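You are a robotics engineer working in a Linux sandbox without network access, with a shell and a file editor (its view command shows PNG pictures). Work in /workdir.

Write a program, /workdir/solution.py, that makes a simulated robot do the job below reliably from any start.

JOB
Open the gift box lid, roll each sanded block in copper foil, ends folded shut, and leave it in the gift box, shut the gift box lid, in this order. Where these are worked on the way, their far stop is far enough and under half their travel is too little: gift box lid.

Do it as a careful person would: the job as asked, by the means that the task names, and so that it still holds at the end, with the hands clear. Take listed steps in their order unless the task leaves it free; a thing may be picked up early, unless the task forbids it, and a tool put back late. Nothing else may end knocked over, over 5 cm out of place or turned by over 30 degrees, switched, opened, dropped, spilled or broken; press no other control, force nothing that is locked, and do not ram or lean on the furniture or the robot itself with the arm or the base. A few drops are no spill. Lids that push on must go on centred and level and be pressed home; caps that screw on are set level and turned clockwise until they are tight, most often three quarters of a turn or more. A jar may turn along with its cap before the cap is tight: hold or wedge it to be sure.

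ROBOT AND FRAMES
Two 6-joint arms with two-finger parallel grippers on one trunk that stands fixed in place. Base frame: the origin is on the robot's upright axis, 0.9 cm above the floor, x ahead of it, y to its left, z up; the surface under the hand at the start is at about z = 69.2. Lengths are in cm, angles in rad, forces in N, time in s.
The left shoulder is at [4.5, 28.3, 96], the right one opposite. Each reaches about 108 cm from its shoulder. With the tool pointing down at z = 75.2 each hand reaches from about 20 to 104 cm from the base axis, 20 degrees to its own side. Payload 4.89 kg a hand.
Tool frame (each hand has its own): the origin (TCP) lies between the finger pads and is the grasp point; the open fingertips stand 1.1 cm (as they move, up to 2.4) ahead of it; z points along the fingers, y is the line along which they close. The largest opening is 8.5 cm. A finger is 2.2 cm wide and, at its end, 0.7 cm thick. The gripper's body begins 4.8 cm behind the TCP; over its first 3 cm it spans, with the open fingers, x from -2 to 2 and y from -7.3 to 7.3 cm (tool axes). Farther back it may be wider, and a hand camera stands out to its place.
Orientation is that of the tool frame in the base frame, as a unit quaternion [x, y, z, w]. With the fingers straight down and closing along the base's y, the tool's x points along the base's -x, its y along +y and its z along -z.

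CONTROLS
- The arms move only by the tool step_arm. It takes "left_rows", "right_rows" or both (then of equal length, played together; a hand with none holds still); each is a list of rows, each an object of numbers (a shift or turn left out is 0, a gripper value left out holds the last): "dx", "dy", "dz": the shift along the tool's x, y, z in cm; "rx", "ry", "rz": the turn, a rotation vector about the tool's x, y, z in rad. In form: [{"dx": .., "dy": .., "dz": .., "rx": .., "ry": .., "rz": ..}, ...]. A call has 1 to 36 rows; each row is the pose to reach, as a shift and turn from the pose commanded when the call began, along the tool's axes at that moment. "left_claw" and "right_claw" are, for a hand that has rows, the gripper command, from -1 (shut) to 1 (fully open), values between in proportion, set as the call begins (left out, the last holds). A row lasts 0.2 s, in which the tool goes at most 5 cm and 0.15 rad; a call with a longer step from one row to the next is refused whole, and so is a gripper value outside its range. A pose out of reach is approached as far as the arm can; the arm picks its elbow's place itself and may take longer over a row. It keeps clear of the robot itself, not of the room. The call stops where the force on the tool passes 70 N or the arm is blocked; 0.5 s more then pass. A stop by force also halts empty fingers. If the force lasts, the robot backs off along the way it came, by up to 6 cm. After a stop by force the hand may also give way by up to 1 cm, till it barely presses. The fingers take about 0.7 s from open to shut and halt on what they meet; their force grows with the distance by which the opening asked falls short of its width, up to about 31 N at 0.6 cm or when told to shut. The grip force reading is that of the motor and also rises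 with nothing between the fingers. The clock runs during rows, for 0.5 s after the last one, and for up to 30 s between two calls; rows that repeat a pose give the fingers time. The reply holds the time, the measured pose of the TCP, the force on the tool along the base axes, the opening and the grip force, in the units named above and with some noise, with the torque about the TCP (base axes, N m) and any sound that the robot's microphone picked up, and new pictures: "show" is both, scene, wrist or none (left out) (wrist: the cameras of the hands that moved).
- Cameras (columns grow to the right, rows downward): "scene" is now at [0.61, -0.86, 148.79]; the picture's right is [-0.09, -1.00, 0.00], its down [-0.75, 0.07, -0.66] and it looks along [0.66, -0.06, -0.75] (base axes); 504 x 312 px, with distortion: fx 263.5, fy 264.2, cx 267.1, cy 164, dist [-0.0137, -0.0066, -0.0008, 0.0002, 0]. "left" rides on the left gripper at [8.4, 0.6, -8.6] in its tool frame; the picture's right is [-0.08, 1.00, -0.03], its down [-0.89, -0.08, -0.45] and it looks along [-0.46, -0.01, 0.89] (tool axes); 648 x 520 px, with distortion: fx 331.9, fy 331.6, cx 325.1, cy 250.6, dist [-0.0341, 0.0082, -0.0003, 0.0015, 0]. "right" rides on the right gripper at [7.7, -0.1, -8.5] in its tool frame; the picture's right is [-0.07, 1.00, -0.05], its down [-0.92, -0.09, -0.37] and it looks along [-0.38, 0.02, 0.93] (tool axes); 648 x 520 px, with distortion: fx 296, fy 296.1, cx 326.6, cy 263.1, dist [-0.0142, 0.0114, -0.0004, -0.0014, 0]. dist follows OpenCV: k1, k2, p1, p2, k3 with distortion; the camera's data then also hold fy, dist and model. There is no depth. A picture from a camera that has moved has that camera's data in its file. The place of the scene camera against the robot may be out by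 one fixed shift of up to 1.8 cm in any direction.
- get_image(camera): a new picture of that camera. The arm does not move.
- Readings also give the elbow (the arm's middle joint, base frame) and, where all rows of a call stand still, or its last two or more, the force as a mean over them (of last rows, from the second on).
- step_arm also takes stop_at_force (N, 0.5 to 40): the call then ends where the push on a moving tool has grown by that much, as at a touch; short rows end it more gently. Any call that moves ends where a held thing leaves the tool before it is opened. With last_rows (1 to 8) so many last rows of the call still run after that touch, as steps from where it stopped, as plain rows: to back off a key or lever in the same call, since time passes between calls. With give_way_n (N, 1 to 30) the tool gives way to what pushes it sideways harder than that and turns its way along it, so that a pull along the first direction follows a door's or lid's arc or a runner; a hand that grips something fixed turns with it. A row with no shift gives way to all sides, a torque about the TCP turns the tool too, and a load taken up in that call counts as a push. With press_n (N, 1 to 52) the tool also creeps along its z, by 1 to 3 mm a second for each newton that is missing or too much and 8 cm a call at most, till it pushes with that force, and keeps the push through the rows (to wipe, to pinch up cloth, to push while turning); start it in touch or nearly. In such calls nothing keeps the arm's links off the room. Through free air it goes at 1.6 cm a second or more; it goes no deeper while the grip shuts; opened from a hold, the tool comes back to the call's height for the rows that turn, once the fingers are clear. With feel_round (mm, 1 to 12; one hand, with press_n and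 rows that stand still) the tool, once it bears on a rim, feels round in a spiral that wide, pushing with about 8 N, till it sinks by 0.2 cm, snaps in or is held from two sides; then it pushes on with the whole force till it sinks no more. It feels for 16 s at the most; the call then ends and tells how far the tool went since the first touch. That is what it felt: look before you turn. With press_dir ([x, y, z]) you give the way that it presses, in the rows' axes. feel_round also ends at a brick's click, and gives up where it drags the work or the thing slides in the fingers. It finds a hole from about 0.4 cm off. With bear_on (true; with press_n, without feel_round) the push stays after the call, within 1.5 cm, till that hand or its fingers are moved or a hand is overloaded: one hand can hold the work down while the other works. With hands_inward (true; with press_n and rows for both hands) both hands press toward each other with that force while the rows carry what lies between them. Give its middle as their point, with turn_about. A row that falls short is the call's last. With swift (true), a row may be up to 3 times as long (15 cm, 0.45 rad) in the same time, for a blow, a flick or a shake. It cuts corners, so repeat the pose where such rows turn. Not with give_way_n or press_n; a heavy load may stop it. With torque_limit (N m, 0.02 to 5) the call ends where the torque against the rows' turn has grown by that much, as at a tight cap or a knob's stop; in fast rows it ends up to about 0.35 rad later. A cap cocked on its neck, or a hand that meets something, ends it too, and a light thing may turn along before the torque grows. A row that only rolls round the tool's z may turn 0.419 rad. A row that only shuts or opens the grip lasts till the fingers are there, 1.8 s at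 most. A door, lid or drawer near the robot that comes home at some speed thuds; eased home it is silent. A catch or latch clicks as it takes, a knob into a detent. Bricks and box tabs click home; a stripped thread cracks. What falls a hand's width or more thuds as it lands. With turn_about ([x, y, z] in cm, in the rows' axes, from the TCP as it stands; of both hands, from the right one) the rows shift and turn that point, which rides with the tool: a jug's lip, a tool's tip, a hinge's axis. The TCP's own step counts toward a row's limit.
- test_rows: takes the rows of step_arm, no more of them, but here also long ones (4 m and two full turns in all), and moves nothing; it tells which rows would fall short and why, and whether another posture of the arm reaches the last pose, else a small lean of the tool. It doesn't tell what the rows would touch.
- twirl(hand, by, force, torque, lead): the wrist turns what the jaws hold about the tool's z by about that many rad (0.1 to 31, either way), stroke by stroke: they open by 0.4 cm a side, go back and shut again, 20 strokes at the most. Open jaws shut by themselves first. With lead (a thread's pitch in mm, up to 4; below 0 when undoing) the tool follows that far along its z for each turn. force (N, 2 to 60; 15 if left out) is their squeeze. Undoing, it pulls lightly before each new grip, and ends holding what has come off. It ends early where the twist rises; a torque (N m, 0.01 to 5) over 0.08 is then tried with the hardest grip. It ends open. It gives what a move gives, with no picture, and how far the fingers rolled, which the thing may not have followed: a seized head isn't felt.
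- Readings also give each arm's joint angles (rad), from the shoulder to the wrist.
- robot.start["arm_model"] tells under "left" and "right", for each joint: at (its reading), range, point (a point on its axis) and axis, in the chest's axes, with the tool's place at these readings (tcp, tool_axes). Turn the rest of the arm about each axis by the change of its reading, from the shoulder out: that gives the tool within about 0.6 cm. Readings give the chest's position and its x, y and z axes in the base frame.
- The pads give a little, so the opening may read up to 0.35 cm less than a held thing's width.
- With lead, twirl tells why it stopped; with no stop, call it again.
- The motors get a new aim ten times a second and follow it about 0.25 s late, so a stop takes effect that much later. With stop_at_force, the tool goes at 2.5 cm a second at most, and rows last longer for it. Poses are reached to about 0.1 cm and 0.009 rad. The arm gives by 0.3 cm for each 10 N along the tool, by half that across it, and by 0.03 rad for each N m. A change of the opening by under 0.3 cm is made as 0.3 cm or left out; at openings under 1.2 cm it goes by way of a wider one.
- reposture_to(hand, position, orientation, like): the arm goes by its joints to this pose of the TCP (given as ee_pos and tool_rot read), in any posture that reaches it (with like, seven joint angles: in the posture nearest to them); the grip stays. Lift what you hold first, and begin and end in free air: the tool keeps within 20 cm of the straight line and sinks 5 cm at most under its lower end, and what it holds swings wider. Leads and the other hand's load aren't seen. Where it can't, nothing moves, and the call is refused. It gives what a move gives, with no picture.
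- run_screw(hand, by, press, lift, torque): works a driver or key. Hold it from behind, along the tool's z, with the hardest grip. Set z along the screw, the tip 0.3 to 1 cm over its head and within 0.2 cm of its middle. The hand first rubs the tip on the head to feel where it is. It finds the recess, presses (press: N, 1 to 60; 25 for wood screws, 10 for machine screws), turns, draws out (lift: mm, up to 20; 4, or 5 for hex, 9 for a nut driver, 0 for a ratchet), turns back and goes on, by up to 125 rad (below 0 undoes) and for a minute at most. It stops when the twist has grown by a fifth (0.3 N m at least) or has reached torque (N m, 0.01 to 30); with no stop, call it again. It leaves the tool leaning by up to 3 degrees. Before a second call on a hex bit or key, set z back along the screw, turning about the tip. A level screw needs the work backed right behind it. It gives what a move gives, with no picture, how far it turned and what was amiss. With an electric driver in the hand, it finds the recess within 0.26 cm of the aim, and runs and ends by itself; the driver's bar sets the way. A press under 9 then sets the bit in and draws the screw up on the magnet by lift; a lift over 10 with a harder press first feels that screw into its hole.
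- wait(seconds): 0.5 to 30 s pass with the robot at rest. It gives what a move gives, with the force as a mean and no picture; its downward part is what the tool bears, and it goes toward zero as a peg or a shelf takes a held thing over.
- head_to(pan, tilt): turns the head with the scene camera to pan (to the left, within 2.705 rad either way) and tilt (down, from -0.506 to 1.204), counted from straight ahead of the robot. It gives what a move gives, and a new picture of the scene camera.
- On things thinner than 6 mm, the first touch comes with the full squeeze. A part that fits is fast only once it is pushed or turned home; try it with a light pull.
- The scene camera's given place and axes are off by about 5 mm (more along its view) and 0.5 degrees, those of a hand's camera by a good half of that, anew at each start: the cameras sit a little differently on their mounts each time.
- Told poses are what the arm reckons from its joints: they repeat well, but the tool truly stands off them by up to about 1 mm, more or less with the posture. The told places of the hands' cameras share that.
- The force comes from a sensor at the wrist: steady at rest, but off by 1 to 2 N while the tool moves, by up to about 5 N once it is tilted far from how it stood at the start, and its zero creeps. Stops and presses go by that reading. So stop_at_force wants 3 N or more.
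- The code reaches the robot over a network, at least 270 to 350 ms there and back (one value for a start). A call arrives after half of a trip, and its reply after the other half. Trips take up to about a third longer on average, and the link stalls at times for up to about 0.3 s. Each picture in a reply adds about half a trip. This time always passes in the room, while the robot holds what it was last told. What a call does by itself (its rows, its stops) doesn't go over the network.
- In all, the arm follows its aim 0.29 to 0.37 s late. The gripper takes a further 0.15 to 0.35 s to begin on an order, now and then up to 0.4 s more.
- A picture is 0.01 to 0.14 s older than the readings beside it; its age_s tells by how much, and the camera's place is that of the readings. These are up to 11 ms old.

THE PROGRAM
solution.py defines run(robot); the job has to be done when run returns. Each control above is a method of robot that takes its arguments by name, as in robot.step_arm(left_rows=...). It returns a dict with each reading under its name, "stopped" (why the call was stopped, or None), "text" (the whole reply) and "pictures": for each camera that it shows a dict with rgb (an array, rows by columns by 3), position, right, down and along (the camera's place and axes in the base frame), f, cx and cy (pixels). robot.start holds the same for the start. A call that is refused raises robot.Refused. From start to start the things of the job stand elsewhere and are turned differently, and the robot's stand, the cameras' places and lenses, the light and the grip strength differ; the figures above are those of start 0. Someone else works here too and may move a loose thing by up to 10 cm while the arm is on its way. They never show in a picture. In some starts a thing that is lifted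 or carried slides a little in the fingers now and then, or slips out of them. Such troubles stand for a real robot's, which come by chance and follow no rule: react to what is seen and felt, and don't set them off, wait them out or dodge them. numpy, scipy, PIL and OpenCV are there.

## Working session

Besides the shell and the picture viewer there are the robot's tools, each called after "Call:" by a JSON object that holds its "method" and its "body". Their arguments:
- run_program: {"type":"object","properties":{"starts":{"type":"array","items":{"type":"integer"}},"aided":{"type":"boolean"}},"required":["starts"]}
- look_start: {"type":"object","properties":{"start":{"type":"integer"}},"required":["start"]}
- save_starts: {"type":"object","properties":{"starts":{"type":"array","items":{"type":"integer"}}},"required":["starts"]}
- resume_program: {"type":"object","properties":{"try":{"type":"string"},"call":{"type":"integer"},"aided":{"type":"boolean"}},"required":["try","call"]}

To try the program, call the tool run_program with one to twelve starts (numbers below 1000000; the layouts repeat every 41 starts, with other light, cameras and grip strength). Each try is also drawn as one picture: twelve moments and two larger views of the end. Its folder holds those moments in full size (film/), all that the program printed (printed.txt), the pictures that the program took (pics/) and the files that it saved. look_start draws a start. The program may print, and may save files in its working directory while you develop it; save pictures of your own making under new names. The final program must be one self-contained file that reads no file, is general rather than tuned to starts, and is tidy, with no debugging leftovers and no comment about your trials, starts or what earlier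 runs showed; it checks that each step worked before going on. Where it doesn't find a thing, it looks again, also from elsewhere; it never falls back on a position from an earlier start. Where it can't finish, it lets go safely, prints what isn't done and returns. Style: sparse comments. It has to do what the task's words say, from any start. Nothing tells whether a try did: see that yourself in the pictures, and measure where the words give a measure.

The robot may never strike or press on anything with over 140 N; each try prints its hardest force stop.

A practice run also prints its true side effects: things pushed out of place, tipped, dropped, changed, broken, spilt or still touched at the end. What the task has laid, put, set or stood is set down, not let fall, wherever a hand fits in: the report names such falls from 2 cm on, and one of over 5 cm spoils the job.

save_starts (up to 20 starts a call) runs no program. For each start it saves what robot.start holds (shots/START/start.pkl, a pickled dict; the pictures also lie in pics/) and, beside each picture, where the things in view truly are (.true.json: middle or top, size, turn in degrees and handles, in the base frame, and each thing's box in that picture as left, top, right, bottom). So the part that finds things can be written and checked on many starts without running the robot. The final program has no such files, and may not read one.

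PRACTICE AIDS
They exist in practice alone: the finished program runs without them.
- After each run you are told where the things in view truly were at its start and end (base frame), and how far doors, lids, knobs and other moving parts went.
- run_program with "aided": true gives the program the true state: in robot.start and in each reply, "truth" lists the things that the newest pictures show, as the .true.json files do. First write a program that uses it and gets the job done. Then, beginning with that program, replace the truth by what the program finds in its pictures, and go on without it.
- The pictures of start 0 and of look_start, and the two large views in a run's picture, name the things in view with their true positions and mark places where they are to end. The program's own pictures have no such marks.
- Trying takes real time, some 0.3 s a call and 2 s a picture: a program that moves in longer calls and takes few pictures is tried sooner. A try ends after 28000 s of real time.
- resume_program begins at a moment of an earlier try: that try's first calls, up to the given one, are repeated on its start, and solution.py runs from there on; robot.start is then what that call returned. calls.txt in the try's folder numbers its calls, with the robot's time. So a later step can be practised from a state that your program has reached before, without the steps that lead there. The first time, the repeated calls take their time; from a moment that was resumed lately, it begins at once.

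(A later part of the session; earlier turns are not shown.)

```bash
cd /workdir && cat src/d_wrap.py src/e_main.py
```

```text
# ---------------------------------------------------------------- wrapping
# Sheet and parcel frames: x is the way the block rolls, y runs along the block.

FLAP = 4.2       # foil left before the block
SPAN = 2.6       # each hand's distance from the middle of the block while rolling


def seat(sheet, width=2.6):
    return sheet.pose * Pose(X * (FLAP + (width - sheet.size[0]) / 2))


def across_grip(width, side, lean=0.0, along=0.0):
    """A grip across something that lies on the table, in its own frame."""
    return Pose((0, side * along, 0.3 + PAD[0] * abs(np.sin(lean))), leaning(side, lean)).back(tip(width))


def holds(arm, width):
    return arm.loaded and -0.35 < arm.opening - width < 0.75


def roll_grip(arm, centre, angle, size, back=0.0, out=0.0):
    width, height = size
    pose = Pose(centre + Y * arm.side * (SPAN + out), leaning(arm.side, 0, angle))
    return pose.back(tip(width) - height / 2 + 0.2 + back)


def roll_plan(rig, frame):
    """How far to pull the block back and to skew the hands' swing, after the room this leaves."""
    best = None
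    for pull, bias in ((0, 0), (2, 0), (4, 0), (5.5, 0), (5.5, -0.1), (5.5, -0.2)):
        place = frame * Pose(-X * pull)
        far, near = (min(arm.room(place * roll_grip(arm, (1.2, 0, 3), angle + bias, (2.6, 1.8), *offsets))
                         for arm in rig.arms for offsets in extremes)
                     for angle, extremes in ((QUARTER / 2, [(2.8, 0)]), (-QUARTER / 2, [(1, 0), (5, 12)])))
        option = min(far, near, 17 - abs(place.p[1]), 30 * (0.32 - abs(place.yaw))), pull, bias
        best = max(best or option, option)
        if far > min(near, 1):
            break
    return best


def station(rig, sheet, obstacles, top):
    """The nearest free place for the sheet where both hands can roll, after its cost."""
    half = sheet.size[:2] / 2
    yaw = np.clip(sheet.pose.yaw, -0.27, 0.27)
    shifts = sorted(itertools.product(range(0, 27, 2), range(-28, 29, 2)), key=np.linalg.norm)
    best = np.inf, sheet.pose
    for shift in shifts:
        cost = 0.1 * np.linalg.norm(shift) + any(shift)
        if cost >= best[0]:
            break
        moved = Thing(level(sheet.pose.to_base((*shift, 0)), yaw), sheet.size)
        room, _, bias = roll_plan(rig, seat(moved))
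        free = min(outside(obstacles, sheet.pose.toward(moved.pose, s), -half, half) for s in steps(0, 1, 5))
        cost += (2 * max(0, 0.5 + 0.5 * any(shift) - room) - 6 * bias + 2 * max(0, 1 - free)
                 + 2 * max(0, -inside(moved.outline(), top)))
        if cost < best[0]:
            best = cost, moved.pose
    return best


def wrap_order(rig, sheets, blocks, top):
    """Pairs sheets with blocks, in the order that leaves each pair the most room."""
    options = []
    for order in itertools.product(itertools.permutations(sheets), itertools.permutations(blocks)):
        pairs, jobs, total = list(zip(*order)), [], 0
        for done, (sheet, block) in enumerate(pairs, 1):
            later = [thing.outline() for pair in pairs[done:] for thing in pair]
            cost, place = station(rig, sheet, np.vstack([np.zeros(3), *later]), top)
            total += cost + 0.05 * np.linalg.norm(block.pose.p - sheet.pose.p)
            jobs.append((sheet, block, place))
        options.append((total, jobs))
    return min(options, key=lambda option: option[0])[1]


def transfer_plan(rig, thing, goal):
    """The hand that carries a block or parcel to the goal, with its poses at both ends."""
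    options = []
    for arm, side, lean, yaw in itertools.product(rig.arms, (1, -1), (0, 0.3, -0.3, 0.6, -0.6), (0, np.pi)):
        grip = across_grip(thing.size[0], side, lean)
        first, last = thing.pose * grip, goal * level((0, 0, 0), yaw) * grip
        room = arm.room(first, last, first + UP * 9, last + UP * 9)
        handy = 0.01 * arm.side * (first.p[1] + last.p[1] + 3 * last.R[1, 0])
        options.append((min(room, 2) - abs(lean) + handy, arm, first, last))
    return max(options, key=lambda option: option[0])[1:]


def pick_up(arm, pose, width):
    for spare in (2.6, 1.0):
        arm.travel(pose + UP * 3.5, CLEAR if spare > 1 else 0, grip=width + spare)
        arm.move(pose, speed=0.5, stop_at_force=8)
        if arm.pose.p[2] < pose.p[2] + 0.4:
            arm.move(pose)
            arm.clasp(width - 0.2)
            break
    gripped = arm.loaded and abs(arm.opening - width) < 0.9
    if not gripped:
        arm.move(3, grip=width + 1.5)
    arm.move(arm.goal + UP * 1.5, arm.goal + UP * 4)
    return gripped and arm.loaded


def set_down(arm, pose):
    """Tells whether the load was still in the hand when it got there."""
    arm.travel(pose + UP * 6, 9)
    if arm.loaded:
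        arm.move(pose + UP * 0.05, speed=0.5, stop_at_force=8)
    held = arm.loaded
    arm.move(3, arm.goal + UP * 1.5, arm.goal + UP * 8, grip=arm.opening + 1)
    return held


def transfer(rig, thing, goal):
    arm, first, last = transfer_plan(rig, thing, goal)
    return pick_up(arm, first, thing.size[0]) and set_down(arm, last)


def seated(block, sheet):
    off = seat(sheet, block.size[0]).inverse() * block.pose
    return abs(off.p[0]) < 0.5 and abs(off.p[1]) < 0.5 and abs(wrapped(off.yaw, np.pi)) < 0.05


def slide_sheet(rig, sheet, place):
    """Drags the sheet, with its block, under two fingertips."""
    arm = rig.nearer(sheet.pose.p)
    fingers = Pose((3.3, 0, tip(6)), leaning(arm.side, 0))
    arm.travel(sheet.pose * fingers + UP * 0.7, grip=6)
    arm.touch(-UP, 1.4)
    arm.move(4, place * sheet.pose.inverse() * arm.goal, speed=1.0, press_n=9)
    arm.ease_off()


def raise_flap(rig, arm, sheet, block):
    """Lifts the near edge with the open fingers' sides and lays it over the block."""
    helper = rig.other(arm)
    width, _, height = block.size
    shoved = sheet.pose.R[:, 0] * 0.5
    edge = sheet.pose * Pose(-X * sheet.size[0] / 2) + shoved
    frame = level(block.pose.p + shoved, edge.yaw)
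    flap = edge.to_own(frame.p)[0] - width / 2

    def fork(x, z):
        return edge * Pose((x, 0, z), turn(Y, -0.055 * max(0, x - 1))) * Pose((-PAD[0], 0, tip(WIDE)), aim(-UP, -X))

    arm.travel(fork(-1.3, 0.6), grip=WIDE)
    arm.touch(-UP, 1.2)
    edge.p[2] = frame.p[2] = arm.pose.p[2] - tip(WIDE)
    arm.move(fork(-1.3, 0.02), fork(0, 0.02), speed=0.4)

    pin = edge * fingertip(X * 14.2, leaning(arm.side, -0.45))
    aside = edge.R[:, 1] * helper.side
    helper.move(*helper.route(pin + (UP + aside) * 6), pin + UP * 0.5, grip=0)
    helper.touch(-UP, 1.1, 4)
    helper.move(helper.goal + UP * -0.12)

    radius = flap - 1
    arc = [(0.2 + 0.25 * a + radius * (1 - np.cos(a)), radius * np.sin(a) + 0.02) for a in np.linspace(0, 1.7, 16)]
    x, z = arc[-1]
    arc += [(x + (flap + 1.6 - x) * np.sin(a), height + 0.9 + (z - height - 0.9) * np.cos(a))
            for a in steps(0, QUARTER, 7)]
    x, z = arc[-1]
    arm.move(*(fork(*point) for point in (*arc, (x - 2, z + 1.2), (x - 2, 7))), speed=0.9)
    rig.move({helper: [pin + UP * 2, pin + UP * 12 + aside * 14], arm: [2, fork(x - 2, 9)]})
    return frame


class Roll:
    """A block that is turned hand over hand, so that it winds up its sheet."""

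    def __init__(self, rig, frame, block):
        _, pull, self.bias = roll_plan(rig, frame)
        self.rig, self.frame, self.block = rig, frame * Pose(-X * pull), block
        self.holder = rig.nearer(frame.p)
        self.quarters = 0

    @property
    def size(self):
        return np.roll(self.block.size[[0, 2]], self.quarters)

    def grip(self, arm, centre, angle, *offsets):
        return self.frame * roll_grip(arm, centre, angle, np.roll(self.size, arm is not self.holder), *offsets)

    def wind(self, place, quarters):
        """Takes the block at this place, where about so many quarter turns are done, and completes the turn."""
        self.take(place, quarters)
        self.turn_to(4)
        arm, self.rig.carrier = self.holder, None
        arm.move(3, arm.goal + UP * 2, arm.goal + UP * 9, grip=self.size[0] + 1.5)
        return Thing(self.frame, (self.size[0] + 0.2, self.block.size[1], self.size[1] + 0.2))

    def take(self, place, quarters):
        """Closes in from far apart, which also lays the foil against the block. The width tells which face is up."""
        arm, sides = self.holder, self.block.size[[0, 2]]
        grip = across_grip(sides[0], arm.side, along=SPAN)
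        arm.travel(place * grip + UP * 3, 9, grip=8)
        if arm.move(place * grip, speed=0.5, stop_at_force=20) and arm.pose.distance(place * grip) > 0.7:
            raise Trouble("a finger lands on the block")
        arm.clasp(sides.max())
        odd = int(np.argmin(abs(sides + 0.1 - arm.opening)))
        self.quarters = odd + 2 * round((min(quarters, 3.5) - odd) / 2)
        self.check(arm, self.size[0])
        if place.distance(self.frame) > 0.1:
            arm.move(place * grip + UP * 0.2, self.frame * grip + UP * 0.2, speed=1.0)

    def check(self, arm, width):
        if not holds(arm, width):
            raise Trouble("the block is not in the hand")
        self.rig.carrier = arm

    def turn_to(self, quarters):
        """Between two hand-overs the block dips to the table, which creases the foil."""
        first, last = self.bias - QUARTER / 2, self.bias + QUARTER / 2
        way = []
        while self.quarters < quarters:
            early, fresh = self.quarters < 2, not way
            low, high = UP * (self.size[1] / 2 + 0.35), np.array([1.2, 0, 3.4 if early else 2.5])
            way += self.sweep(low, high, last)[1:]
            if early and fresh:
                self.smooth_flap(way, self.frame * Pose(high, turn(Y, first)))
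                way = []
            self.hand_over(way, high, first, last)
            low = UP * (self.size[1] / 2 + 0.35)
            if early:
                way = [self.grip(self.holder, high, angle) for angle in steps(first, 0, 7)]
                way += [self.grip(self.holder, low + (high - low) * s, 0) for s in (0.6, 0.25, 0)]
            else:
                way = self.sweep(low, high, first)[::-1]
        self.holder.move(*way)
        self.check(self.holder, self.size[0])

    def sweep(self, low, high, angle):
        return [self.grip(self.holder, low + (high - low) * np.sin(QUARTER * s), angle * s)
                for s in np.linspace(0, 1, 7)]

    def smooth_flap(self, way, held):
        """The free hand's fingers pass either side of the holding ones and wipe the flap onto the block."""
        arm = self.rig.other(self.holder)
        width, height = self.size

        def fork(back, out=0.0, gap=0.25):
            point = height / 2 + gap + PAD[0], arm.side * (out - 0.6), width / 2 + back + tip(WIDE)
            return held * Pose(point, aim(-UP, -X))

        nearing = [*arm.route(fork(5, 16), 0), fork(5, 8), fork(5, 3), fork(5), fork(2)]
        self.rig.move({self.holder: way, arm: nearing}, {arm: WIDE})
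        arm.move(fork(-2.2), speed=0.5, stop_at_force=20)
        arm.move(arm.goal + held.R @ (0.35, 0, 1.2), fork(6, 0, 0.6), speed=0.9)

    def hand_over(self, way, centre, first, last):
        giver, taker = self.holder, self.rig.other(self.holder)
        width, height = self.size
        if way:
            ready = [self.grip(taker, centre + UP * 2, 0, 5, 14), self.grip(taker, centre, first, 5, 12)]
        else:
            ready = taker.route(self.grip(taker, centre, first, 6, 8), 0)
        ready = taker.rows(ready, 4)
        nearing = [self.grip(taker, centre, first, *offsets)
                   for offsets in ((5, 8), (5, 4), (5, 1), (4.5, 0), (3.5, 0), (2.3, 0), (1.1, 0), (0, 0))]
        self.rig.move({giver: way, taker: [*ready, max(0, len(way) - len(ready)), *nearing]}, {taker: height + 3})
        self.check(giver, width)
        taker.clasp(height)
        self.check(taker, height)
        leaving = [self.grip(giver, centre, last, *offsets)
                   for offsets in ((1, 0), (2.5, 0), (4, 3), (5, 7.5), (5, 12))]
        giver.move(4, *leaving, grip=width + 1.3)
        self.check(taker, height)
        self.holder = taker
        self.quarters += 1


def shut_end(rig, eye, arm, parcel):
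    """One hand folds its end, closer and closer while wood shows there, and the other holds the block."""
    holder, width = rig.other(arm), parcel.size[0]
    pose = parcel.pose * across_grip(width, holder.side, 0.6, 1.5)
    holder.travel(pose.back(5), 9, grip=width + 2.6)
    holder.move(pose, speed=0.5, stop_at_force=15)
    if holder.pose.distance(pose) < 1:
        holder.clasp(width - 0.2)
    if not holds(holder, width):
        raise Trouble("the parcel is not in the hand")
    for *fold, allowed in ((0.5, 0.5, 1.0, 0.05), (0.35, 1.0, 0.55, 0.15), (0.4, width - 1, 0.5, 1)):
        fold_end(arm, parcel, *fold)
        bare = eye.bare_end(arm, parcel)
        if bare < allowed:
            break
    arm.move(arm.goal + UP * 5)
    holder.move(3, pose.back(2), pose.back(8), grip=holder.opening + 1.5)
    return bare


def fold_end(arm, parcel, wipe_gap, wipe_width, pinch_gap):
    """Wipes the top of the open tube down, pinches its sides in and pushes them flat."""
    def fingers(gap, z, opening=0.0):
        point = 0, arm.side * (end + gap + PAD[0]), z + tip(opening)
        return parcel.pose * Pose(point, leaning(arm.side, 0))

    for end in parcel.size[1] / 2 + np.array([0, 0.6, 1.2]):
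        arm.move(*arm.route(fingers(wipe_gap, 3.8), 9), grip=wipe_width)
        arm.move(fingers(wipe_gap, 0.35), speed=0.5, stop_at_force=15)
        if arm.pose.p[2] < fingers(0, 1.5).p[2]:
            break
    else:
        raise Trouble("the end of the block is not found")
    arm.move(fingers(1, 0.6), fingers(2.8, 1), fingers(3.8, 1.2))
    arm.move(grip=7.5)
    arm.move(fingers(2.9, 0.1, 7.5), fingers(pinch_gap, 0.1, 7.5), speed=1)
    arm.move(fingers(pinch_gap, 0.1), speed=0.25, grip=parcel.size[0] - 0.6)
    arm.move(grip=0.35)
    arm.move(fingers(3.4, 0.3), 2, grip=0.7)
    arm.move(fingers(0.4, 0.2), speed=0.5, stop_at_force=6)
    arm.move(fingers(1.3, 0.2), fingers(1.9, 0.5), fingers(3.4, 1.5))


def slot(box, number):
    """Where a parcel is set down in the box: the first at the back, tilted to keep the hand off the wall."""
    x, tilt = ((3.0, -0.2), (-2.7, 0.1))[number % 2]
    return box * Pose((x, 0, 0.26 + 1.4 * abs(tilt)), turn(Y, tilt))


# ---------------------------------------------------------------- the job

def near(pose, goal, distance, angle):
    return np.hypot(*(pose.p - goal.p)[:2]) < distance and abs(wrapped(pose.yaw - goal.yaw)) < angle


@contextlib.contextmanager
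def attempt(rig):
    """A step whose outcome is looked at afterwards, whatever went wrong in it."""
    try:
        yield
    except Trouble:
        rig.withdraw()


def open_box(rig, eye, box, place):
    for _ in range(7):
        with attempt(rig):
            if box.state in TIPPED:
                ahead = box.pose.to_own(place.p)[0]
                lay_down(rig, box.pose * Pose(X * ahead), ahead + HALF[0] + HEEL, box.state[0])
            elif not near(box.pose, place, 1.2, 0.13):
                carry_box(rig, box.pose, place)
            elif box.state != OPEN:
                open_lid(rig, box.pose)
        box = eye.find_box(place, box.pose)
        if box.state == OPEN and near(box.pose, place, 4, 0.35):
            return box
    raise Trouble("the lid does not open")


def make_ready(rig, eye, sheet, block, obstacles):
    """Lays the block on the sheet, and the sheet where it can be rolled."""
    slides, expected = 0, block.pose
    for _ in range(10):
        sheet = eye.find_sheet(sheet)
        block = eye.find_block(expected, block.pose)
        expected = block.pose
        _, place = station(rig, sheet, obstacles, eye.top)
        with attempt(rig):
            if not seated(block, sheet):
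                if transfer(rig, block, seat(sheet, block.size[0])):
                    expected = seat(sheet)
            elif slides < 2 and not near(sheet.pose, place, 1.2 + slides, 0.05):
                slides += 1
                slide_sheet(rig, sheet, place)
                sheet = Thing(place, sheet.size)
                expected = seat(sheet)
            else:
                return sheet, block
    raise Trouble("a block does not lie right on its sheet")


def start_roll(rig, eye, sheet, block, obstacles):
    for _ in range(3):
        sheet, block = make_ready(rig, eye, sheet, block, obstacles)
        frame = None
        with attempt(rig):
            frame = raise_flap(rig, rig.nearer(sheet.pose.p), sheet, block)
        if frame and eye.foil_at(frame * Pose(-X * (block.size[0] / 2 + 2.8)), (1.2, 16, 0)) < 0.5:
            return frame, block
    raise Trouble("the edge of a sheet does not come up")


def roll_in(rig, eye, sheet, block, obstacles):
    place, block = start_roll(rig, eye, sheet, block, obstacles)
    roll, quarters = Roll(rig, place, block), 0
    side = block.size[[0, 2]].mean()
    for _ in range(5):
        with attempt(rig):
            return roll.wind(place, quarters)
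        # After a slip, the foil's outline shows where the block lies and how much is still to be wound.
        seen = eye.find(View.rolls, [roll.frame.to_base(X * 3)])
        place = seen.pose * Pose(X * (side + 1.2 - seen.size[0]) / 2)
        quarters = (sheet.size[0] - FLAP - seen.size[0]) / side
    raise Trouble("a block cannot be rolled")


def loose_parcels(box, packed):
    """Picks out the parcels in a view that are not among those packed so far."""
    slots = [slot(box.pose, number).p for number in range(packed)]
    return lambda view: [seen for seen in view.parcels() if all(seen.distance(point) > 2 for point in slots)]


def shut_ends(rig, eye, parcel, loose):
    def gapes(arm):
        beyond = parcel.pose * Pose(Y * arm.side * (parcel.size[1] / 2 + 1.6))
        return eye.foil_at(beyond, (parcel.size[0], 1, 1)) > 0.7

    for tries_left in (3, 2, 1, 0):
        seen = eye.find_foil(loose, parcel)
        # Foil can lie askew round the block, so only a large shift means that the block has moved.
        if not near(seen.pose, parcel.pose, 1.8, 0.17):
            parcel.pose = seen.pose
        ends = rig.arms if tries_left == 3 else list(filter(gapes, rig.arms))
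        if not ends:
            return
        if not tries_left:
            raise Trouble("an end of the foil stays open")
        for arm in ends:
            with attempt(rig):
                if shut_end(rig, eye, arm, parcel) > 0.25:
                    print("Some wood still shows at one end of a parcel.")


def pack(rig, eye, parcel, box, number):
    empty = box = eye.find_box(box.pose)
    for _ in range(4):
        arrived = False
        with attempt(rig):
            arrived = transfer(rig, parcel, slot(box.pose, number))
        box = eye.find_box(box.pose)
        within = box.filled > empty.filled + 0.06
        if arrived and within:
            break
        try:
            parcel.pose = eye.find(loose_parcels(box, number), [parcel.pose.p, box.pose.p]).pose
        except Trouble:
            break
    if not within:
        raise Trouble("a parcel is not in the box")
    return box


def shut_box(rig, eye, box):
    front = box.pose.R[:, 0]
    for _ in range(6):
        pose = box.pose * level((0, 0, 0), np.pi * (box.pose.R[:, 0] @ front < 0))
        lowered, clicked = box.state != OPEN, False
        with attempt(rig):
            if lowered:
                clicked = press_lid(rig, pose)
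            else:
                lower_lid(rig, pose)
        box = eye.find_box(pose)
        if lowered and box.state == SHUT or clicked and box.state == AJAR:
            return
    raise Trouble("the lid does not shut")


def run(robot):
    rig = Rig(robot)
    eye = Eye(rig)
    left_to_do = ["open the lid", "wrap the blocks and put them in the box", "shut the lid"]
    try:
        sheets, blocks, box = eye.survey()
        jobs = wrap_order(rig, sheets, blocks, eye.top)
        box = open_box(rig, eye, box, work_place(rig, box.pose, jobs, eye.top))
        left_to_do.pop(0)
        for number, (sheet, block, _) in enumerate(jobs):
            others = [box, *(thing for job in jobs[number + 1:] for thing in job[:2])]
            parcel = roll_in(rig, eye, sheet, block, np.vstack([thing.outline() for thing in others]))
            shut_ends(rig, eye, parcel, loose_parcels(box, number))
            box = pack(rig, eye, parcel, box, number)
        left_to_do.pop(0)
        shut_box(rig, eye, box)
    except (Trouble, robot.Refused, ValueError, IndexError, cv2.error) as trouble:
        print(f"Stopped: {trouble}. Not done: {'; '.join(left_to_do)}.")
    finally:
        rig.withdraw()
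```

```bash
cd /workdir && cat src/c_box.py; cat dev/t_slip.py; cat dev/hook.py; cat tools/build.sh; python3 tools/tubes.py 080 tube
```

```text
# ---------------------------------------------------------------- the gift box

SQUEEZE = -0.55  # gap asked between a finger and the wall that it holds
LAG = 0.35       # tilt past upright that starts the lid


def wall_grip(arm, half, x, gap, forward, outward=0.3):
    point = np.array([x, arm.side * (half + gap), 3.0])
    R = leaning(arm.side, outward, forward)
    return Pose(point - R @ (-PAD[0], 0, tip()), R)


def squeeze(rig, grip, height=CLEAR):
    """Takes the box between both shut hands; grip(arm, gap) gives their poses."""
    rig.both(lambda arm: arm.route(grip(arm, 2.0) + UP * 4, height), grip=0)
    if rig.both(lambda arm: [grip(arm, 2.0)], speed=0.5, stop_at_force=10):
        raise Trouble("there is no room beside the box")
    rig.both(lambda arm: [grip(arm, SQUEEZE)], speed=0.4)
    across = unit(rig.left.goal.p - rig.right.goal.p)
    yielded = sum(arm.side * (arm.pose.p - arm.goal.p) @ across for arm in rig.arms)
    if yielded < 0.5:
        let_go(rig, grip)
        raise Trouble("the box is not between the hands")


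def let_go(rig, grip):
    rig.both(lambda arm: [*(grip(arm, gap) for gap in (-0.3, 0, 0.3, 1, 2)), grip(arm, 2) + UP * 7], speed=2.5)


def strokes(rig, box, goal):
    """Splits a move of the box into carries in which the hands stay left and right of it."""
    left = wrapped(goal.yaw - box.yaw)
    sense = 1 if left >= 0 else -1
    while True:
        options = []
        for quarters in range(4):
            start = wrapped(box.yaw + quarters * QUARTER)
            angle = left if sense * (start + left) < 0.95 else sense * 0.85 - start
            if -1.05 < sense * start < 0.8:
                stroke = HALF[1 - quarters % 2], level(box.p, start), level(goal.p, start + angle)
                room = min(carry_lean(arm, *stroke)[0] for arm in rig.arms)
                options.append((min(room, 2) + 0.1 * abs(angle) - 0.01 * abs(start), angle, stroke))
        _, angle, stroke = max(options, key=lambda option: option[0])
        yield stroke
        box, left = level(goal.p, box.yaw + angle), left - angle
        if abs(left) < 1e-6:
            return


def carry_lean(arm, half, first, last):
    """The least lean that lets this hand do a carry, and the room it leaves."""
    options = []
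    for lean in [*itertools.product((-0.1, -0.35, -0.6, -0.85, 0.2), (0.3, 0.55)), (-0.9, 0.15)]:
        grip = wall_grip(arm, half, 0, 2, *lean)
        options.append((arm.room(*(frame * grip + UP * z for frame in (first, last) for z in (0, 8))), lean))
        if options[-1][0] > 4:
            break
    return max(options)


def carry_box(rig, box, goal):
    for half, first, last in strokes(rig, box, goal):
        lean = {arm: carry_lean(arm, half, first, last)[1] for arm in rig.arms}

        def grip_at(frame):
            return lambda arm, gap=SQUEEZE: frame * wall_grip(arm, half, 0, gap, *lean[arm])

        count = int(max(np.linalg.norm(last.p - first.p) / 1.5, abs(last.yaw - first.yaw) / 0.11)) + 1
        frames = ([first + UP * z for z in (0.5, 1.4, 2.6)]
                  + [first.toward(last, s) + UP * 2.6 for s in steps(0, 1, count)]
                  + [last + UP * z for z in (1.5, 0.7, 0.3, 0)])
        squeeze(rig, grip_at(first))
        rig.both(lambda arm: [grip_at(frame)(arm) for frame in frames])
        let_go(rig, grip_at(last))


def tilted(box, angle, shift):
    """The box tipped over its rear edge, which meanwhile comes nearer by the shift."""
    edge = X * HALF[0]
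    return box * Pose(edge - X * shift * min(angle / SLUMPED, 1), turn(Y, angle)) * Pose(-edge)


def unfolding(box, shift):
    """Stages from the box on its back to the open box. As the hinge rises, the lid sinks onto the table."""
    ahead, stages = box.R[:, 0], []
    for a in np.linspace(0, QUARTER, 16):
        over = Pose(HINGE, turn(Y, np.interp(a, (0, 0.42, 1.2), (0, LAG, 0)))) * Pose(-HINGE)
        lift = (UP * np.sin(a) + ahead * (1 - np.cos(a))) * LID_DEPTH
        stages.append((tilted(box, QUARTER, shift) * over + lift, QUARTER, LAG))
    return stages + [(tilted(box, a, shift) + (UP + ahead) * LID_DEPTH * max(0, a - LAG) / (QUARTER - LAG),
                      a, min(a, LAG)) for a in steps(QUARTER, 0, 20)]


def tilt_grip(frame, angle, lag=0.0):
    return lambda arm, gap=SQUEEZE: frame * wall_grip(arm, HALF[1], -2.0, gap, -0.88 - lag, 0.3 + 0.38 * angle)


def catch_poses(box, shift, side):
    """For the box on its back: a finger on its front wall, and one before the tab on this side."""
    frame = box * Pose((HALF[0] - shift, 0, 2 * HALF[0]))
    holder = fingertip(X * 1.5, aim((0.6, 0.55 * side, -1), -Y * side))
    pusher = fingertip(np.array([1.4, side * TAB_SIDE, 0]), leaning(side, 0, -0.1), X)
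    return frame * holder, frame * pusher


def opening_plan(rig, box):
    """How near to stand the box up and which hand pushes a tab, after the room this leaves."""
    best = None
    for shift in (3, 6, 9, 12, 15, 18):
        room, side = max((min(arm.room(catch_poses(box, shift, arm.side)[1] + box.R[:, 0] * 3.2), 9)
                          + 0.001 * arm.side * box.p[1], arm.side) for arm in rig.arms)
        farthest = tilt_grip(tilted(box, QUARTER + LAG, shift) + UP * 2, QUARTER, LAG)
        for arm in rig.arms:
            room = min(room, arm.room(tilt_grip(box, 0)(arm, 2)) + 1, arm.room(farthest(arm)))
        best = max(best or (room, shift, side), (room - 0.02 * shift, shift, side))
        if room > 2:
            break
    return best


def work_place(rig, box, jobs, top):
    """A pose near the present one where the box can be opened and is in nothing's way."""
    foil = np.vstack([Thing(sheet.pose.toward(place, s), sheet.size).outline()
                      for sheet, _, place in jobs for s in (0, 0.33, 0.67, 1)])
    ends = np.vstack([block.outline() for _, block, _ in jobs])
    middles = [block.pose.p for _, block, _ in jobs]
    low, high = (-7.2, -10.1), (HINGE[0] + LID_LENGTH + 0.5, 10.1)
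    options = []
    yaws = [*np.radians(np.arange(-30, 31, 10)), np.clip(box.yaw, -0.55, 0.55)]
    for dx, dy, yaw in itertools.product(range(-16, 27, 2), range(-20, 21, 2), yaws):
        place = level(box.p + (dx, dy, 0), yaw)
        free = min(outside(foil, place, low, high) - 2.5, outside(ends, place, low, high) - 1.5,
                   outside(middles, place, low, high) - 6,
                   inside(place.to_base(list(itertools.product((-7, 15), (-10, 10), [0]))), top) - 2)
        moved = np.hypot(dx, dy) + 4 * abs(wrapped(yaw - box.yaw))
        options.append((0.1 * moved + 0.7 * (moved > 0) + 3 * yaw ** 2 - 4 * min(free, 0), place))
    best, best_cost = box, np.inf
    for cost, place in sorted(options, key=lambda option: option[0])[:400]:
        if cost < best_cost:
            room = min(opening_plan(rig, place)[0], closing_plan(rig, place)[0])
            cost += 2 * max(0, 2 - room)
            if cost < best_cost:
                best, best_cost = place, cost
    return best


def open_lid(rig, box):
    """The lid snaps shut harder than the box weighs, so the box is stood on its back to be held."""
    _, shift, side = opening_plan(rig, box)
    squeeze(rig, tilt_grip(box, 0))
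    rig.both(lambda arm: [tilt_grip(tilted(box, a, shift), a)(arm) + UP * 0.6 * np.sin(2 * a)
                          for a in steps(0, QUARTER, 18)])
    let_go(rig, tilt_grip(tilted(box, QUARTER, shift), QUARTER))
    with contextlib.suppress(Trouble):
        undo_catch(rig, box, shift, side)
    lay_down(rig, box, shift, QUARTER)


def lay_down(rig, box, shift, tilt):
    if tilt > SLUMPED:
        stages = unfolding(box, shift)
    else:
        stages = [(tilted(box, a, shift), a) for a in np.linspace(tilt, 0, 15)]
    squeeze(rig, tilt_grip(*stages[0]), 20)
    rig.both(lambda arm: [tilt_grip(*stage)(arm) for stage in stages])
    let_go(rig, tilt_grip(box, 0))


def undo_catch(rig, box, shift, side):
    pusher = rig.left if side > 0 else rig.right
    holder = rig.other(pusher)
    on_wall = dict(zip((holder, pusher), catch_poses(box, shift, side)))
    ahead, across = box.R[:, 0], box.R[:, 1]
    rig.both(lambda arm: [*arm.route(on_wall[arm] + UP * 4 + across * arm.side * 7, 20)])
    rig.both(lambda arm: [on_wall[arm] + UP * 3, on_wall[arm] + UP * 0.7], speed=2.5)
    try:
        if not holder.touch(-UP, 1.6, 4):
            raise Trouble("the box does not stand on its back")
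        holder.press(50)
        pusher.touch(-UP, 1.6)
        pusher.move(pusher.goal + UP * 0.23)
        pusher.touch(ahead, 2.8, 5)
        at_tab = pusher.goal
        for force in (19, 26, 34):
            pusher.move(at_tab + ahead * 2.2, speed=0.08, stop_at_force=force)
            given = (pusher.pose.p - at_tab.p) @ ahead
            pusher.move(at_tab + ahead * -0.2, speed=0.4)
            if given > 0.45:
                break
    finally:
        pusher.move(pusher.goal + UP * 4)
        holder.ease_off()
        rig.both(lambda arm: [arm.goal + across * arm.side * 7])


def lid_finger(arm, box, angle, radius, face, yaw, gap=0.0):
    """A finger across the lid's side edge, on its outer (1) or inner (-1) face."""
    point = HINGE + turn(Y, angle) @ (-radius, arm.side * (10 + gap), 0.55 + face * 2.2)
    R = turn(UP, arm.side * yaw) @ leaning(-arm.side, -0.9)
    return box * Pose(point, R).back(tip() - 1.6)


def closing_plan(rig, box):
    """The hand that lifts the open lid, how far out and how far turned to the robot, after the room left."""
    options = [(min(arm.room(lid_finger(arm, box, LID_TRAVEL, radius, 1, yaw)), 2 + 0.2 * radius - 0.5 * yaw),
                arm.side, radius, yaw)
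               for arm in rig.arms for radius in (7, 9.5, 12) for yaw in (0.0, 0.3, 0.6)]
    return max(options)


def lower_lid(rig, box):
    """One finger lifts the lid over the top, where it sinks onto a finger of the other hand."""
    _, side, radius, yaw = closing_plan(rig, box)

    def finger(arm, angle, gap=0.0):
        if arm.side == side:
            return lid_finger(arm, box, angle, np.interp(angle, (1.6, 2.6), (10, radius)), 1,
                              np.interp(angle, (1.6, 2.6), (0, yaw)), gap)
        return lid_finger(arm, box, np.interp(angle, (0.5, 1.4, LID_TRAVEL), (0.3, 1.2, 1.25)), 11, -1, 0.0, gap)

    rig.both(lambda arm: arm.route(finger(arm, LID_TRAVEL, 5)), grip=0)
    rig.both(lambda arm: [*(finger(arm, LID_TRAVEL, gap) for gap in steps(5, 0, 5)),
                          *(finger(arm, angle) for angle in steps(LID_TRAVEL, 0.5, 31))])
    rig.both(lambda arm: [arm.goal.back(distance) for distance in (*steps(0, 3, 8), 5, 8)])


def press_lid(rig, box):
    """Presses the lid home with two fingertips, and tells whether its catch was heard."""
    point = np.array([-5.3, 0, HINGE[2] + LID_DEPTH])
    poses = [box * fingertip(point, turn(Y, lean) @ aim(-UP, -X)).back(tip(6) - tip()) for lean in (0, -0.3)]
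    pose, arm = max(itertools.product(poses, rig.arms), key=lambda option: min(option[1].room(option[0]), 4))
    arm.travel(pose + UP * 1.4, grip=6)
    clicks = rig.clicks
    if arm.touch(-UP, 4.3, 36) and rig.clicks == clicks:
        arm.press(50)
    arm.ease_off()
    return rig.clicks > clicks


# fault injection: the carrier lets go once at a chosen call/row of the roll
CASES=dict(zip([0,1,2,9,10,12,15,33,36,40,4,37],[(0,.6),(1,.5),(3,.5),(7,0),(5,.5),(6,.15),(6,.85),(4,0),(8,.5),(9,.15),(10,0),(11,.5)]))
CASE=CASES.get(START,(99,0));NC=[0]
_st2=Rig.step
def step(s,parts,grips,options):
    if not s.carrier: return _st2(s,parts,grips,options)
    NC[0]+=1
    if NC[0]-1!=CASE[0]: return _st2(s,parts,grips,options)
    k=int(CASE[1]*len(next(iter(parts.values()))));c=s.carrier;g=c.grip
    if k: _st2(s,{a:p[:k] for a,p in parts.items()},grips,options)
    _st2(s,{c:[c.goal]*4},{c:c.opening+.9},{});_st2(s,{c:[c.goal]},{c:g},{});log('SEE DROP',CASE,c.loaded)
    return 'the held thing left the tool' if k else _st2(s,parts,grips,options)
Rig.step=step
_take=Roll.take
def take(s,place,q):
    try: _take(s,place,q)
    finally: o=s.frame.inverse()*place;log('SEE take',np.round(o.p[:2],1),round(o.yaw,2),'q',round(q,1),s.quarters,'w',s.holder.opening)
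Roll.take=take
def _run(robot):
    rig=Rig(robot);eye=Eye(rig)
    sheets,blocks,box=eye.survey();jobs=wrap_order(rig,sheets,blocks,eye.top)
    place=work_place(rig,box.pose,jobs,eye.top)
    if box.distance(place.p)>1 or abs(wrapped(place.yaw-box.pose.yaw,np.pi))>.3:
        carry_box(rig,box.pose,level(place.p,box.pose.yaw+wrapped(place.yaw-box.pose.yaw,np.pi)));box=eye.find_box(place)
    sheet,block,_=jobs[0]
    parcel=roll_in(rig,eye,sheet,block,np.vstack([t.outline() for t in(box,*jobs[1][:2])]))
    shut_ends(rig,eye,parcel,loose_parcels(box,0))
# ================= dev hooks
import builtins, os, re, time
def log(*a):
    with open('log.txt','a') as f: builtins.print(*a,file=f)
np.set_printoptions(precision=2,suppress=True,linewidth=200)
START=int((re.findall(r'start(\d+)',os.getcwd()) or [0])[0])
TRUTH={}
def truth(r,name,key='centre'):
    T=r.get('truth') or []
    if isinstance(T,dict): T=T.get('things',T)
    out=[]
    for t in T:
        if t['name']==name and key in t and all(t[key]!=o[key] for o in out): out.append(t)
    return out
class Spy:
    def __init__(s,robot): s._r=robot;s.start=robot.start;s.Refused=robot.Refused;s.last=robot.start;s.n=0
    def __getattr__(s,name):
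        def call(**kw):
            import sys
            r=getattr(s._r,name)(**kw);s.last=r;s.n+=1
            f=sys._getframe(1)
            while f.f_back and f.f_code.co_name in('step','move','both','touch','press','ease_off','<lambda>','travel','_st','mv'): f=f.f_back
            o=f"{s.n} [{r.get('time_s',0):.0f}] {f.f_code.co_name}"
            for h in('left','right'):
                if h+'_rows' in kw: o+=f" {h[0].upper()}{len(kw[h+'_rows'])} p{np.array(r[h+'_ee_pos'])} f{np.round(r[h+'_force'],0)} w{r[h+'_gripper_width']} g{r[h+'_grip_force']:.0f}"
            lid=truth(r,'gift box lid')
            if lid and LIDLOG: o+=f" lid {lid[0]['now']} pv{lid[0]['pivot']}"
            x=[re.sub(r'stopped in row (\d+).*as much as was asked.*',r'touch\1',l)[:150] for l in r['text'].split('\n') if l and (not l.startswith(('left','right','chest','head','time','pic','truth')) or 'reach' in l) and name=='step_arm']
            log(re.sub(' +',' ',o).replace('[ ','[').replace('. ',' ').replace('.]',']'),*x)
            return r
        return call
LIDLOG=True
SN=[0]
def snap(robot,cam,tag=''):
    r=robot.get_image(camera=cam); SN[0]+=1
    cv2.imwrite(f's{SN[0]:02d}_{tag}.png',r['pictures'][cam]['rgb'][...,::-1]);return r
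def true_box(r,table=None):
    lid=truth(r,'gift box lid')[0];pv=np.array(lid['pivot']);f=unit(np.cross(UP,lid['axis']))
    p=pv+f*6.9;p[2]=pv[2]-4.67 if table is None else table
    return level(p,heading(-f))
def true_sheets(r,table):
    o=[]
    for t in truth(r,'copper foil sheet'):
        c=np.array(t['own_corners'])
        if t['lies_open']>.9: o.append(Thing(level([*c.mean(0)[:2],table],heading(c[3]-c[0]+c[2]-c[1])),(17,19,0)))
    return o
def true_blocks(r,table):
    return [Thing(level([*t['centre'][:2],table],np.radians(t['yaw'])-QUARTER),(t['size'][1],t['size'][0],t['size'][2])) for t in truth(r,'sanded block')]
_ti=Trouble.__init__
def _t(s,*a): log('RAISE',*a);_ti(s,*a)
Trouble.__init__=_t
_step=Rig.step
def _st(s,parts,grips,options):
    r=_step(s,parts,grips,options)
    if DEVLOG: log('   dev',*[f"{a.name[0]}{a.pose.p-p[-1].p}{np.round(Rotation.from_matrix(a.pose.R@p[-1].R.T).as_rotvec()*1000)}" for a,p in parts.items()],'w',s.left.opening,s.right.opening)
    return r
Rig.step=_st;DEVLOG=False
#!/bin/sh
cd /workdir; cat src/*.py "$@" > solution.py; python3 -m py_compile solution.py
```

View /tmp/m.png

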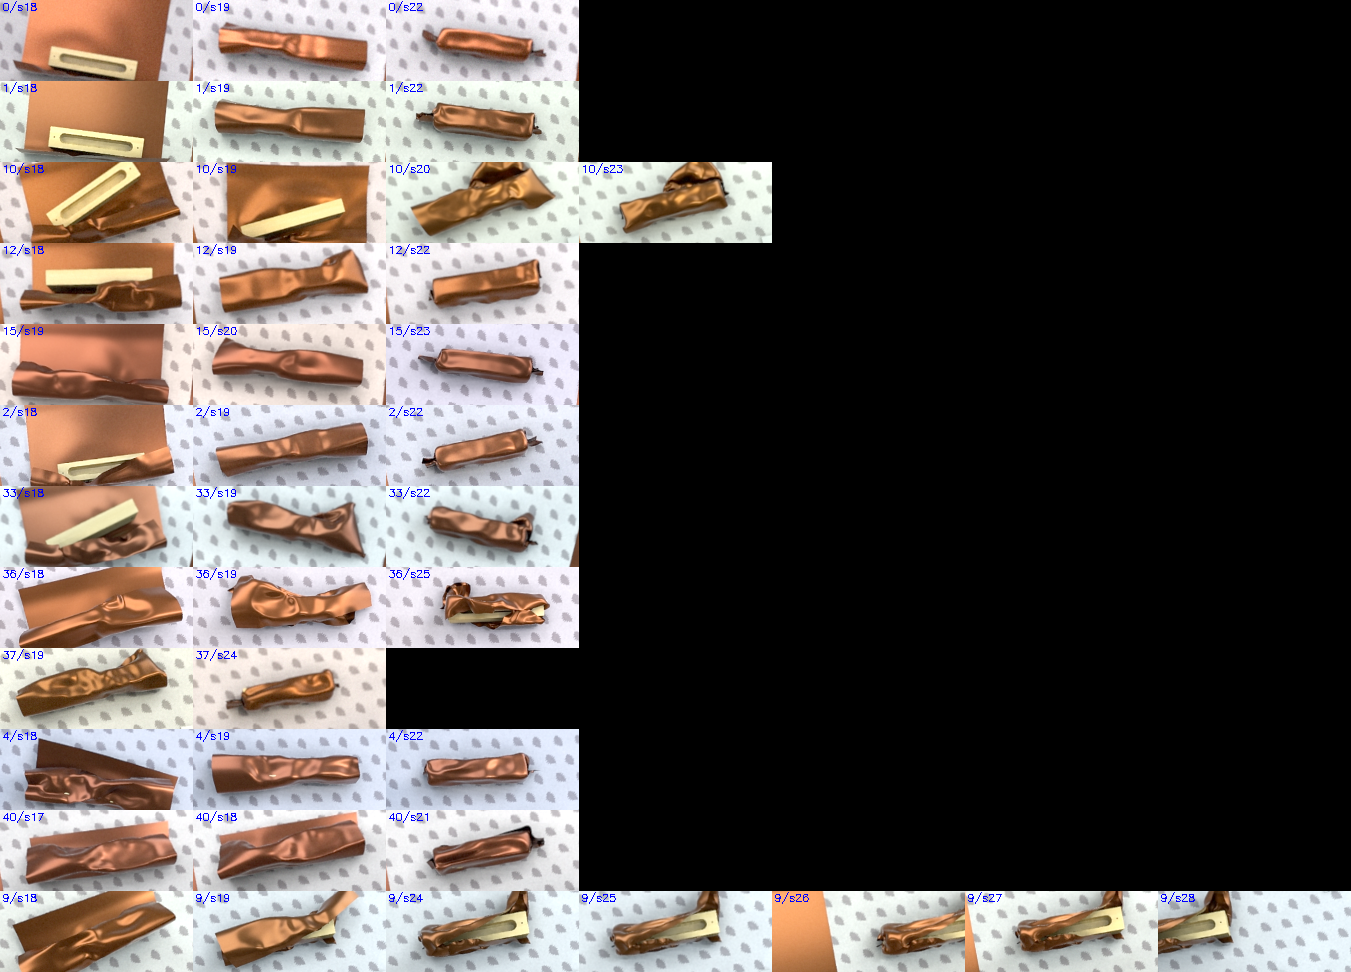

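```bash
cd /workdir && cat tools/tubes.py; cat dev/spy.py; ls runs/080_start9 runs/080_start9/pics | head -80
```

```text
# tubes.py NNN [tags] : rectified crops, one row per start
import sys;sys.path.insert(0,'/workdir/tools')
from data import *
tags=(sys.argv[2] if len(sys.argv)>2 else 'flap,tube').split(',');rows={}
for tag in tags:
    for f,c,T,pt in wrist(tag,sys.argv[1]):
        v=View(c,pt);G=grid(pt+UP*2,12,.125)[56:137][::-1,::-1]
        im=np.dstack([v.sample(c['rgb'][...,k],G) for k in(2,1,0)]);im=np.ascontiguousarray((255*(im/np.percentile(im,97)).clip(0,1)**.7).astype(np.uint8))
        cv2.putText(im,f[9:].split('_')[0],(2,10),0,.35,(255,0,0));rows.setdefault(f.split('/')[0],[]).append((f,im))
R=[[i for _,i in sorted(r,key=lambda a:a[0])][:10] for _,r in sorted(rows.items())];n=max(map(len,R))
cv2.imwrite('/tmp/m.png',np.vstack([np.hstack(r+[r[0]*0]*(n-len(r))) for r in R]))
# ================= spy on the real Eye (works aided or not)
import pickle
LIDLOG=False
_run=run
def run(robot):
    try: _run(Spy(robot))
    except Exception:
        import traceback;log('RAISE CRASH',traceback.format_exc())
_look=Eye.look
def look(s,point,distance,yaw=0.0,arms=None):
    import sys
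    f=sys._getframe(1);names=[]
    while f: names.append(f.f_code.co_name);f=f.f_back
    tag='cal' if arms else 'box' if distance in(22,26,34) and distance!=22 or distance==22 and 'find_block' not in names and 'find_foil' not in names else 'block' if 'find_block' in names else 'sheet' if 'find_sheet' in names else 'flap' if 'foil_at' in names else 'tube'
    v=_look(s,point,distance,yaw,arms);r=s.rig.robot.last;name=list(r['pictures'])[0];arm=getattr(s.rig,name);SN[0]+=1
    cv2.imwrite(f's{SN[0]:02d}_{tag}.png',v.picture['rgb'][...,::-1]);s.r=r;s.v=v;s.tag=f'{tag}{SN[0]}{name[0]}'
    pickle.dump(({k:x for k,x in v.picture.items() if k!='rgb'},r.get('truth'),name,arm.pose.p,arm.pose.R,s.rig.table),open(f's{SN[0]:02d}_{tag}.pkl','wb'))
    return v
Eye.look=look
_find=Eye.find
def find(s,kind,places,distance=18):
    t=_find(s,kind,places,distance);r=s.r;tb=s.rig.table;x=''
    if isinstance(t,Box): x=f'st{STATES.index(t.state)} f{t.filled:.2f}'
    elif s.tag.startswith('tube'): x=f'{np.round(t.size[:2],1)}'
    e=''
    if r.get('truth'):
        try:
            T=[true_box(r,tb)] if isinstance(t,Box) else [u.pose for u in(true_sheets if t.size[0]>10 else true_blocks)(r,tb)]
            u=min(T,key=lambda u:t.distance(u.p));e=np.r_[u.to_own(t.pose.p)[:2],10*wrapped(t.pose.yaw-u.yaw,np.pi*(1+isinstance(t,Box)))]
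            e=f'ERR{np.round(e,1)}' if abs(e).max()>.25 else ''
            if isinstance(t,Box): x+=f" lid{truth(r,'gift box lid')[0]['now']}"
        except Exception: e='?'
    d=t.distance(places[0])
    log('SEE' if x or e or d>1 and SN[0]>13 else 'see',s.tag,f'off{d:.1f}' if d>.6 else '',x,e);return t
Eye.find=find
_cal=Eye.calibrate
def calibrate(s,arm,sheet):
    _cal(s,arm,sheet);log('cal',s.mount[arm],'table',round(s.rig.table,2),'glare',round(s.glare[arm],2))
Eye.calibrate=calibrate
_fa=Eye.foil_at
def foil_at(s,*a):
    c=_fa(s,*a);log('SEE flap',round(float(c),2));return c
Eye.foil_at=foil_at
_be=Eye.bare_end
def bare_end(s,arm,parcel):
    b=_be(s,arm,parcel);c=s.rig.robot.last['pictures'][arm.name];SN[0]+=1
    cv2.imwrite(f's{SN[0]:02d}_end.png',c['rgb'][...,::-1]);log('SEE bare'+arm.name[0],round(float(b),2))
    pickle.dump(({k:x for k,x in c.items() if k!='rgb'},parcel.pose.to_base((0,arm.side*parcel.size[1]/2,1.2)),parcel.pose.p,parcel.pose.R,parcel.size),open(f's{SN[0]:02d}_end.pk','wb'));return b
Eye.bare_end=bare_end
runs/080_start9:
calls.txt
film
film.png
log.txt
pics
printed.txt
s01_cal.pkl
s01_cal.png
s02_cal.pkl
s02_cal.png
s03_cal.pkl
s03_cal.png
s04_cal.pkl
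s04_cal.png
s05_cal.pkl
s05_cal.png
s06_cal.pkl
s06_cal.png
s07_sheet.pkl
s07_sheet.png
s08_sheet.pkl
s08_sheet.png
s09_block.pkl
s09_block.png
s10_block.pkl
s10_block.png
s11_box.pkl
s11_box.png
s12_box.pkl
s12_box.png
s13_sheet.pkl
s13_sheet.png
s14_block.pkl
s14_block.png
s15_sheet.pkl
s15_sheet.png
s16_block.pkl
s16_block.png
s17_flap.pkl
s17_flap.png
s18_tube.pkl
s18_tube.png
s19_tube.pkl
s19_tube.png
s20_end.pk
s20_end.png
s21_end.pk
s21_end.png
s22_end.pk
s22_end.png
s23_end.pk
s23_end.png
s24_tube.pkl
s24_tube.png
s25_tube.pkl
s25_tube.png
s26_tube.pkl
s26_tube.png
s27_tube.pkl
s27_tube.png
s28_tube.pkl
s28_tube.png
solution.py

runs/080_start9/pics:
000_left.json
000_left.png
000_right.json
000_right.png
000_scene.json
000_scene.png
001_scene.json
001_scene.png
006_left.json
006_left.png
009_left.json
009_left.png
011_left.json
011_left.png
```

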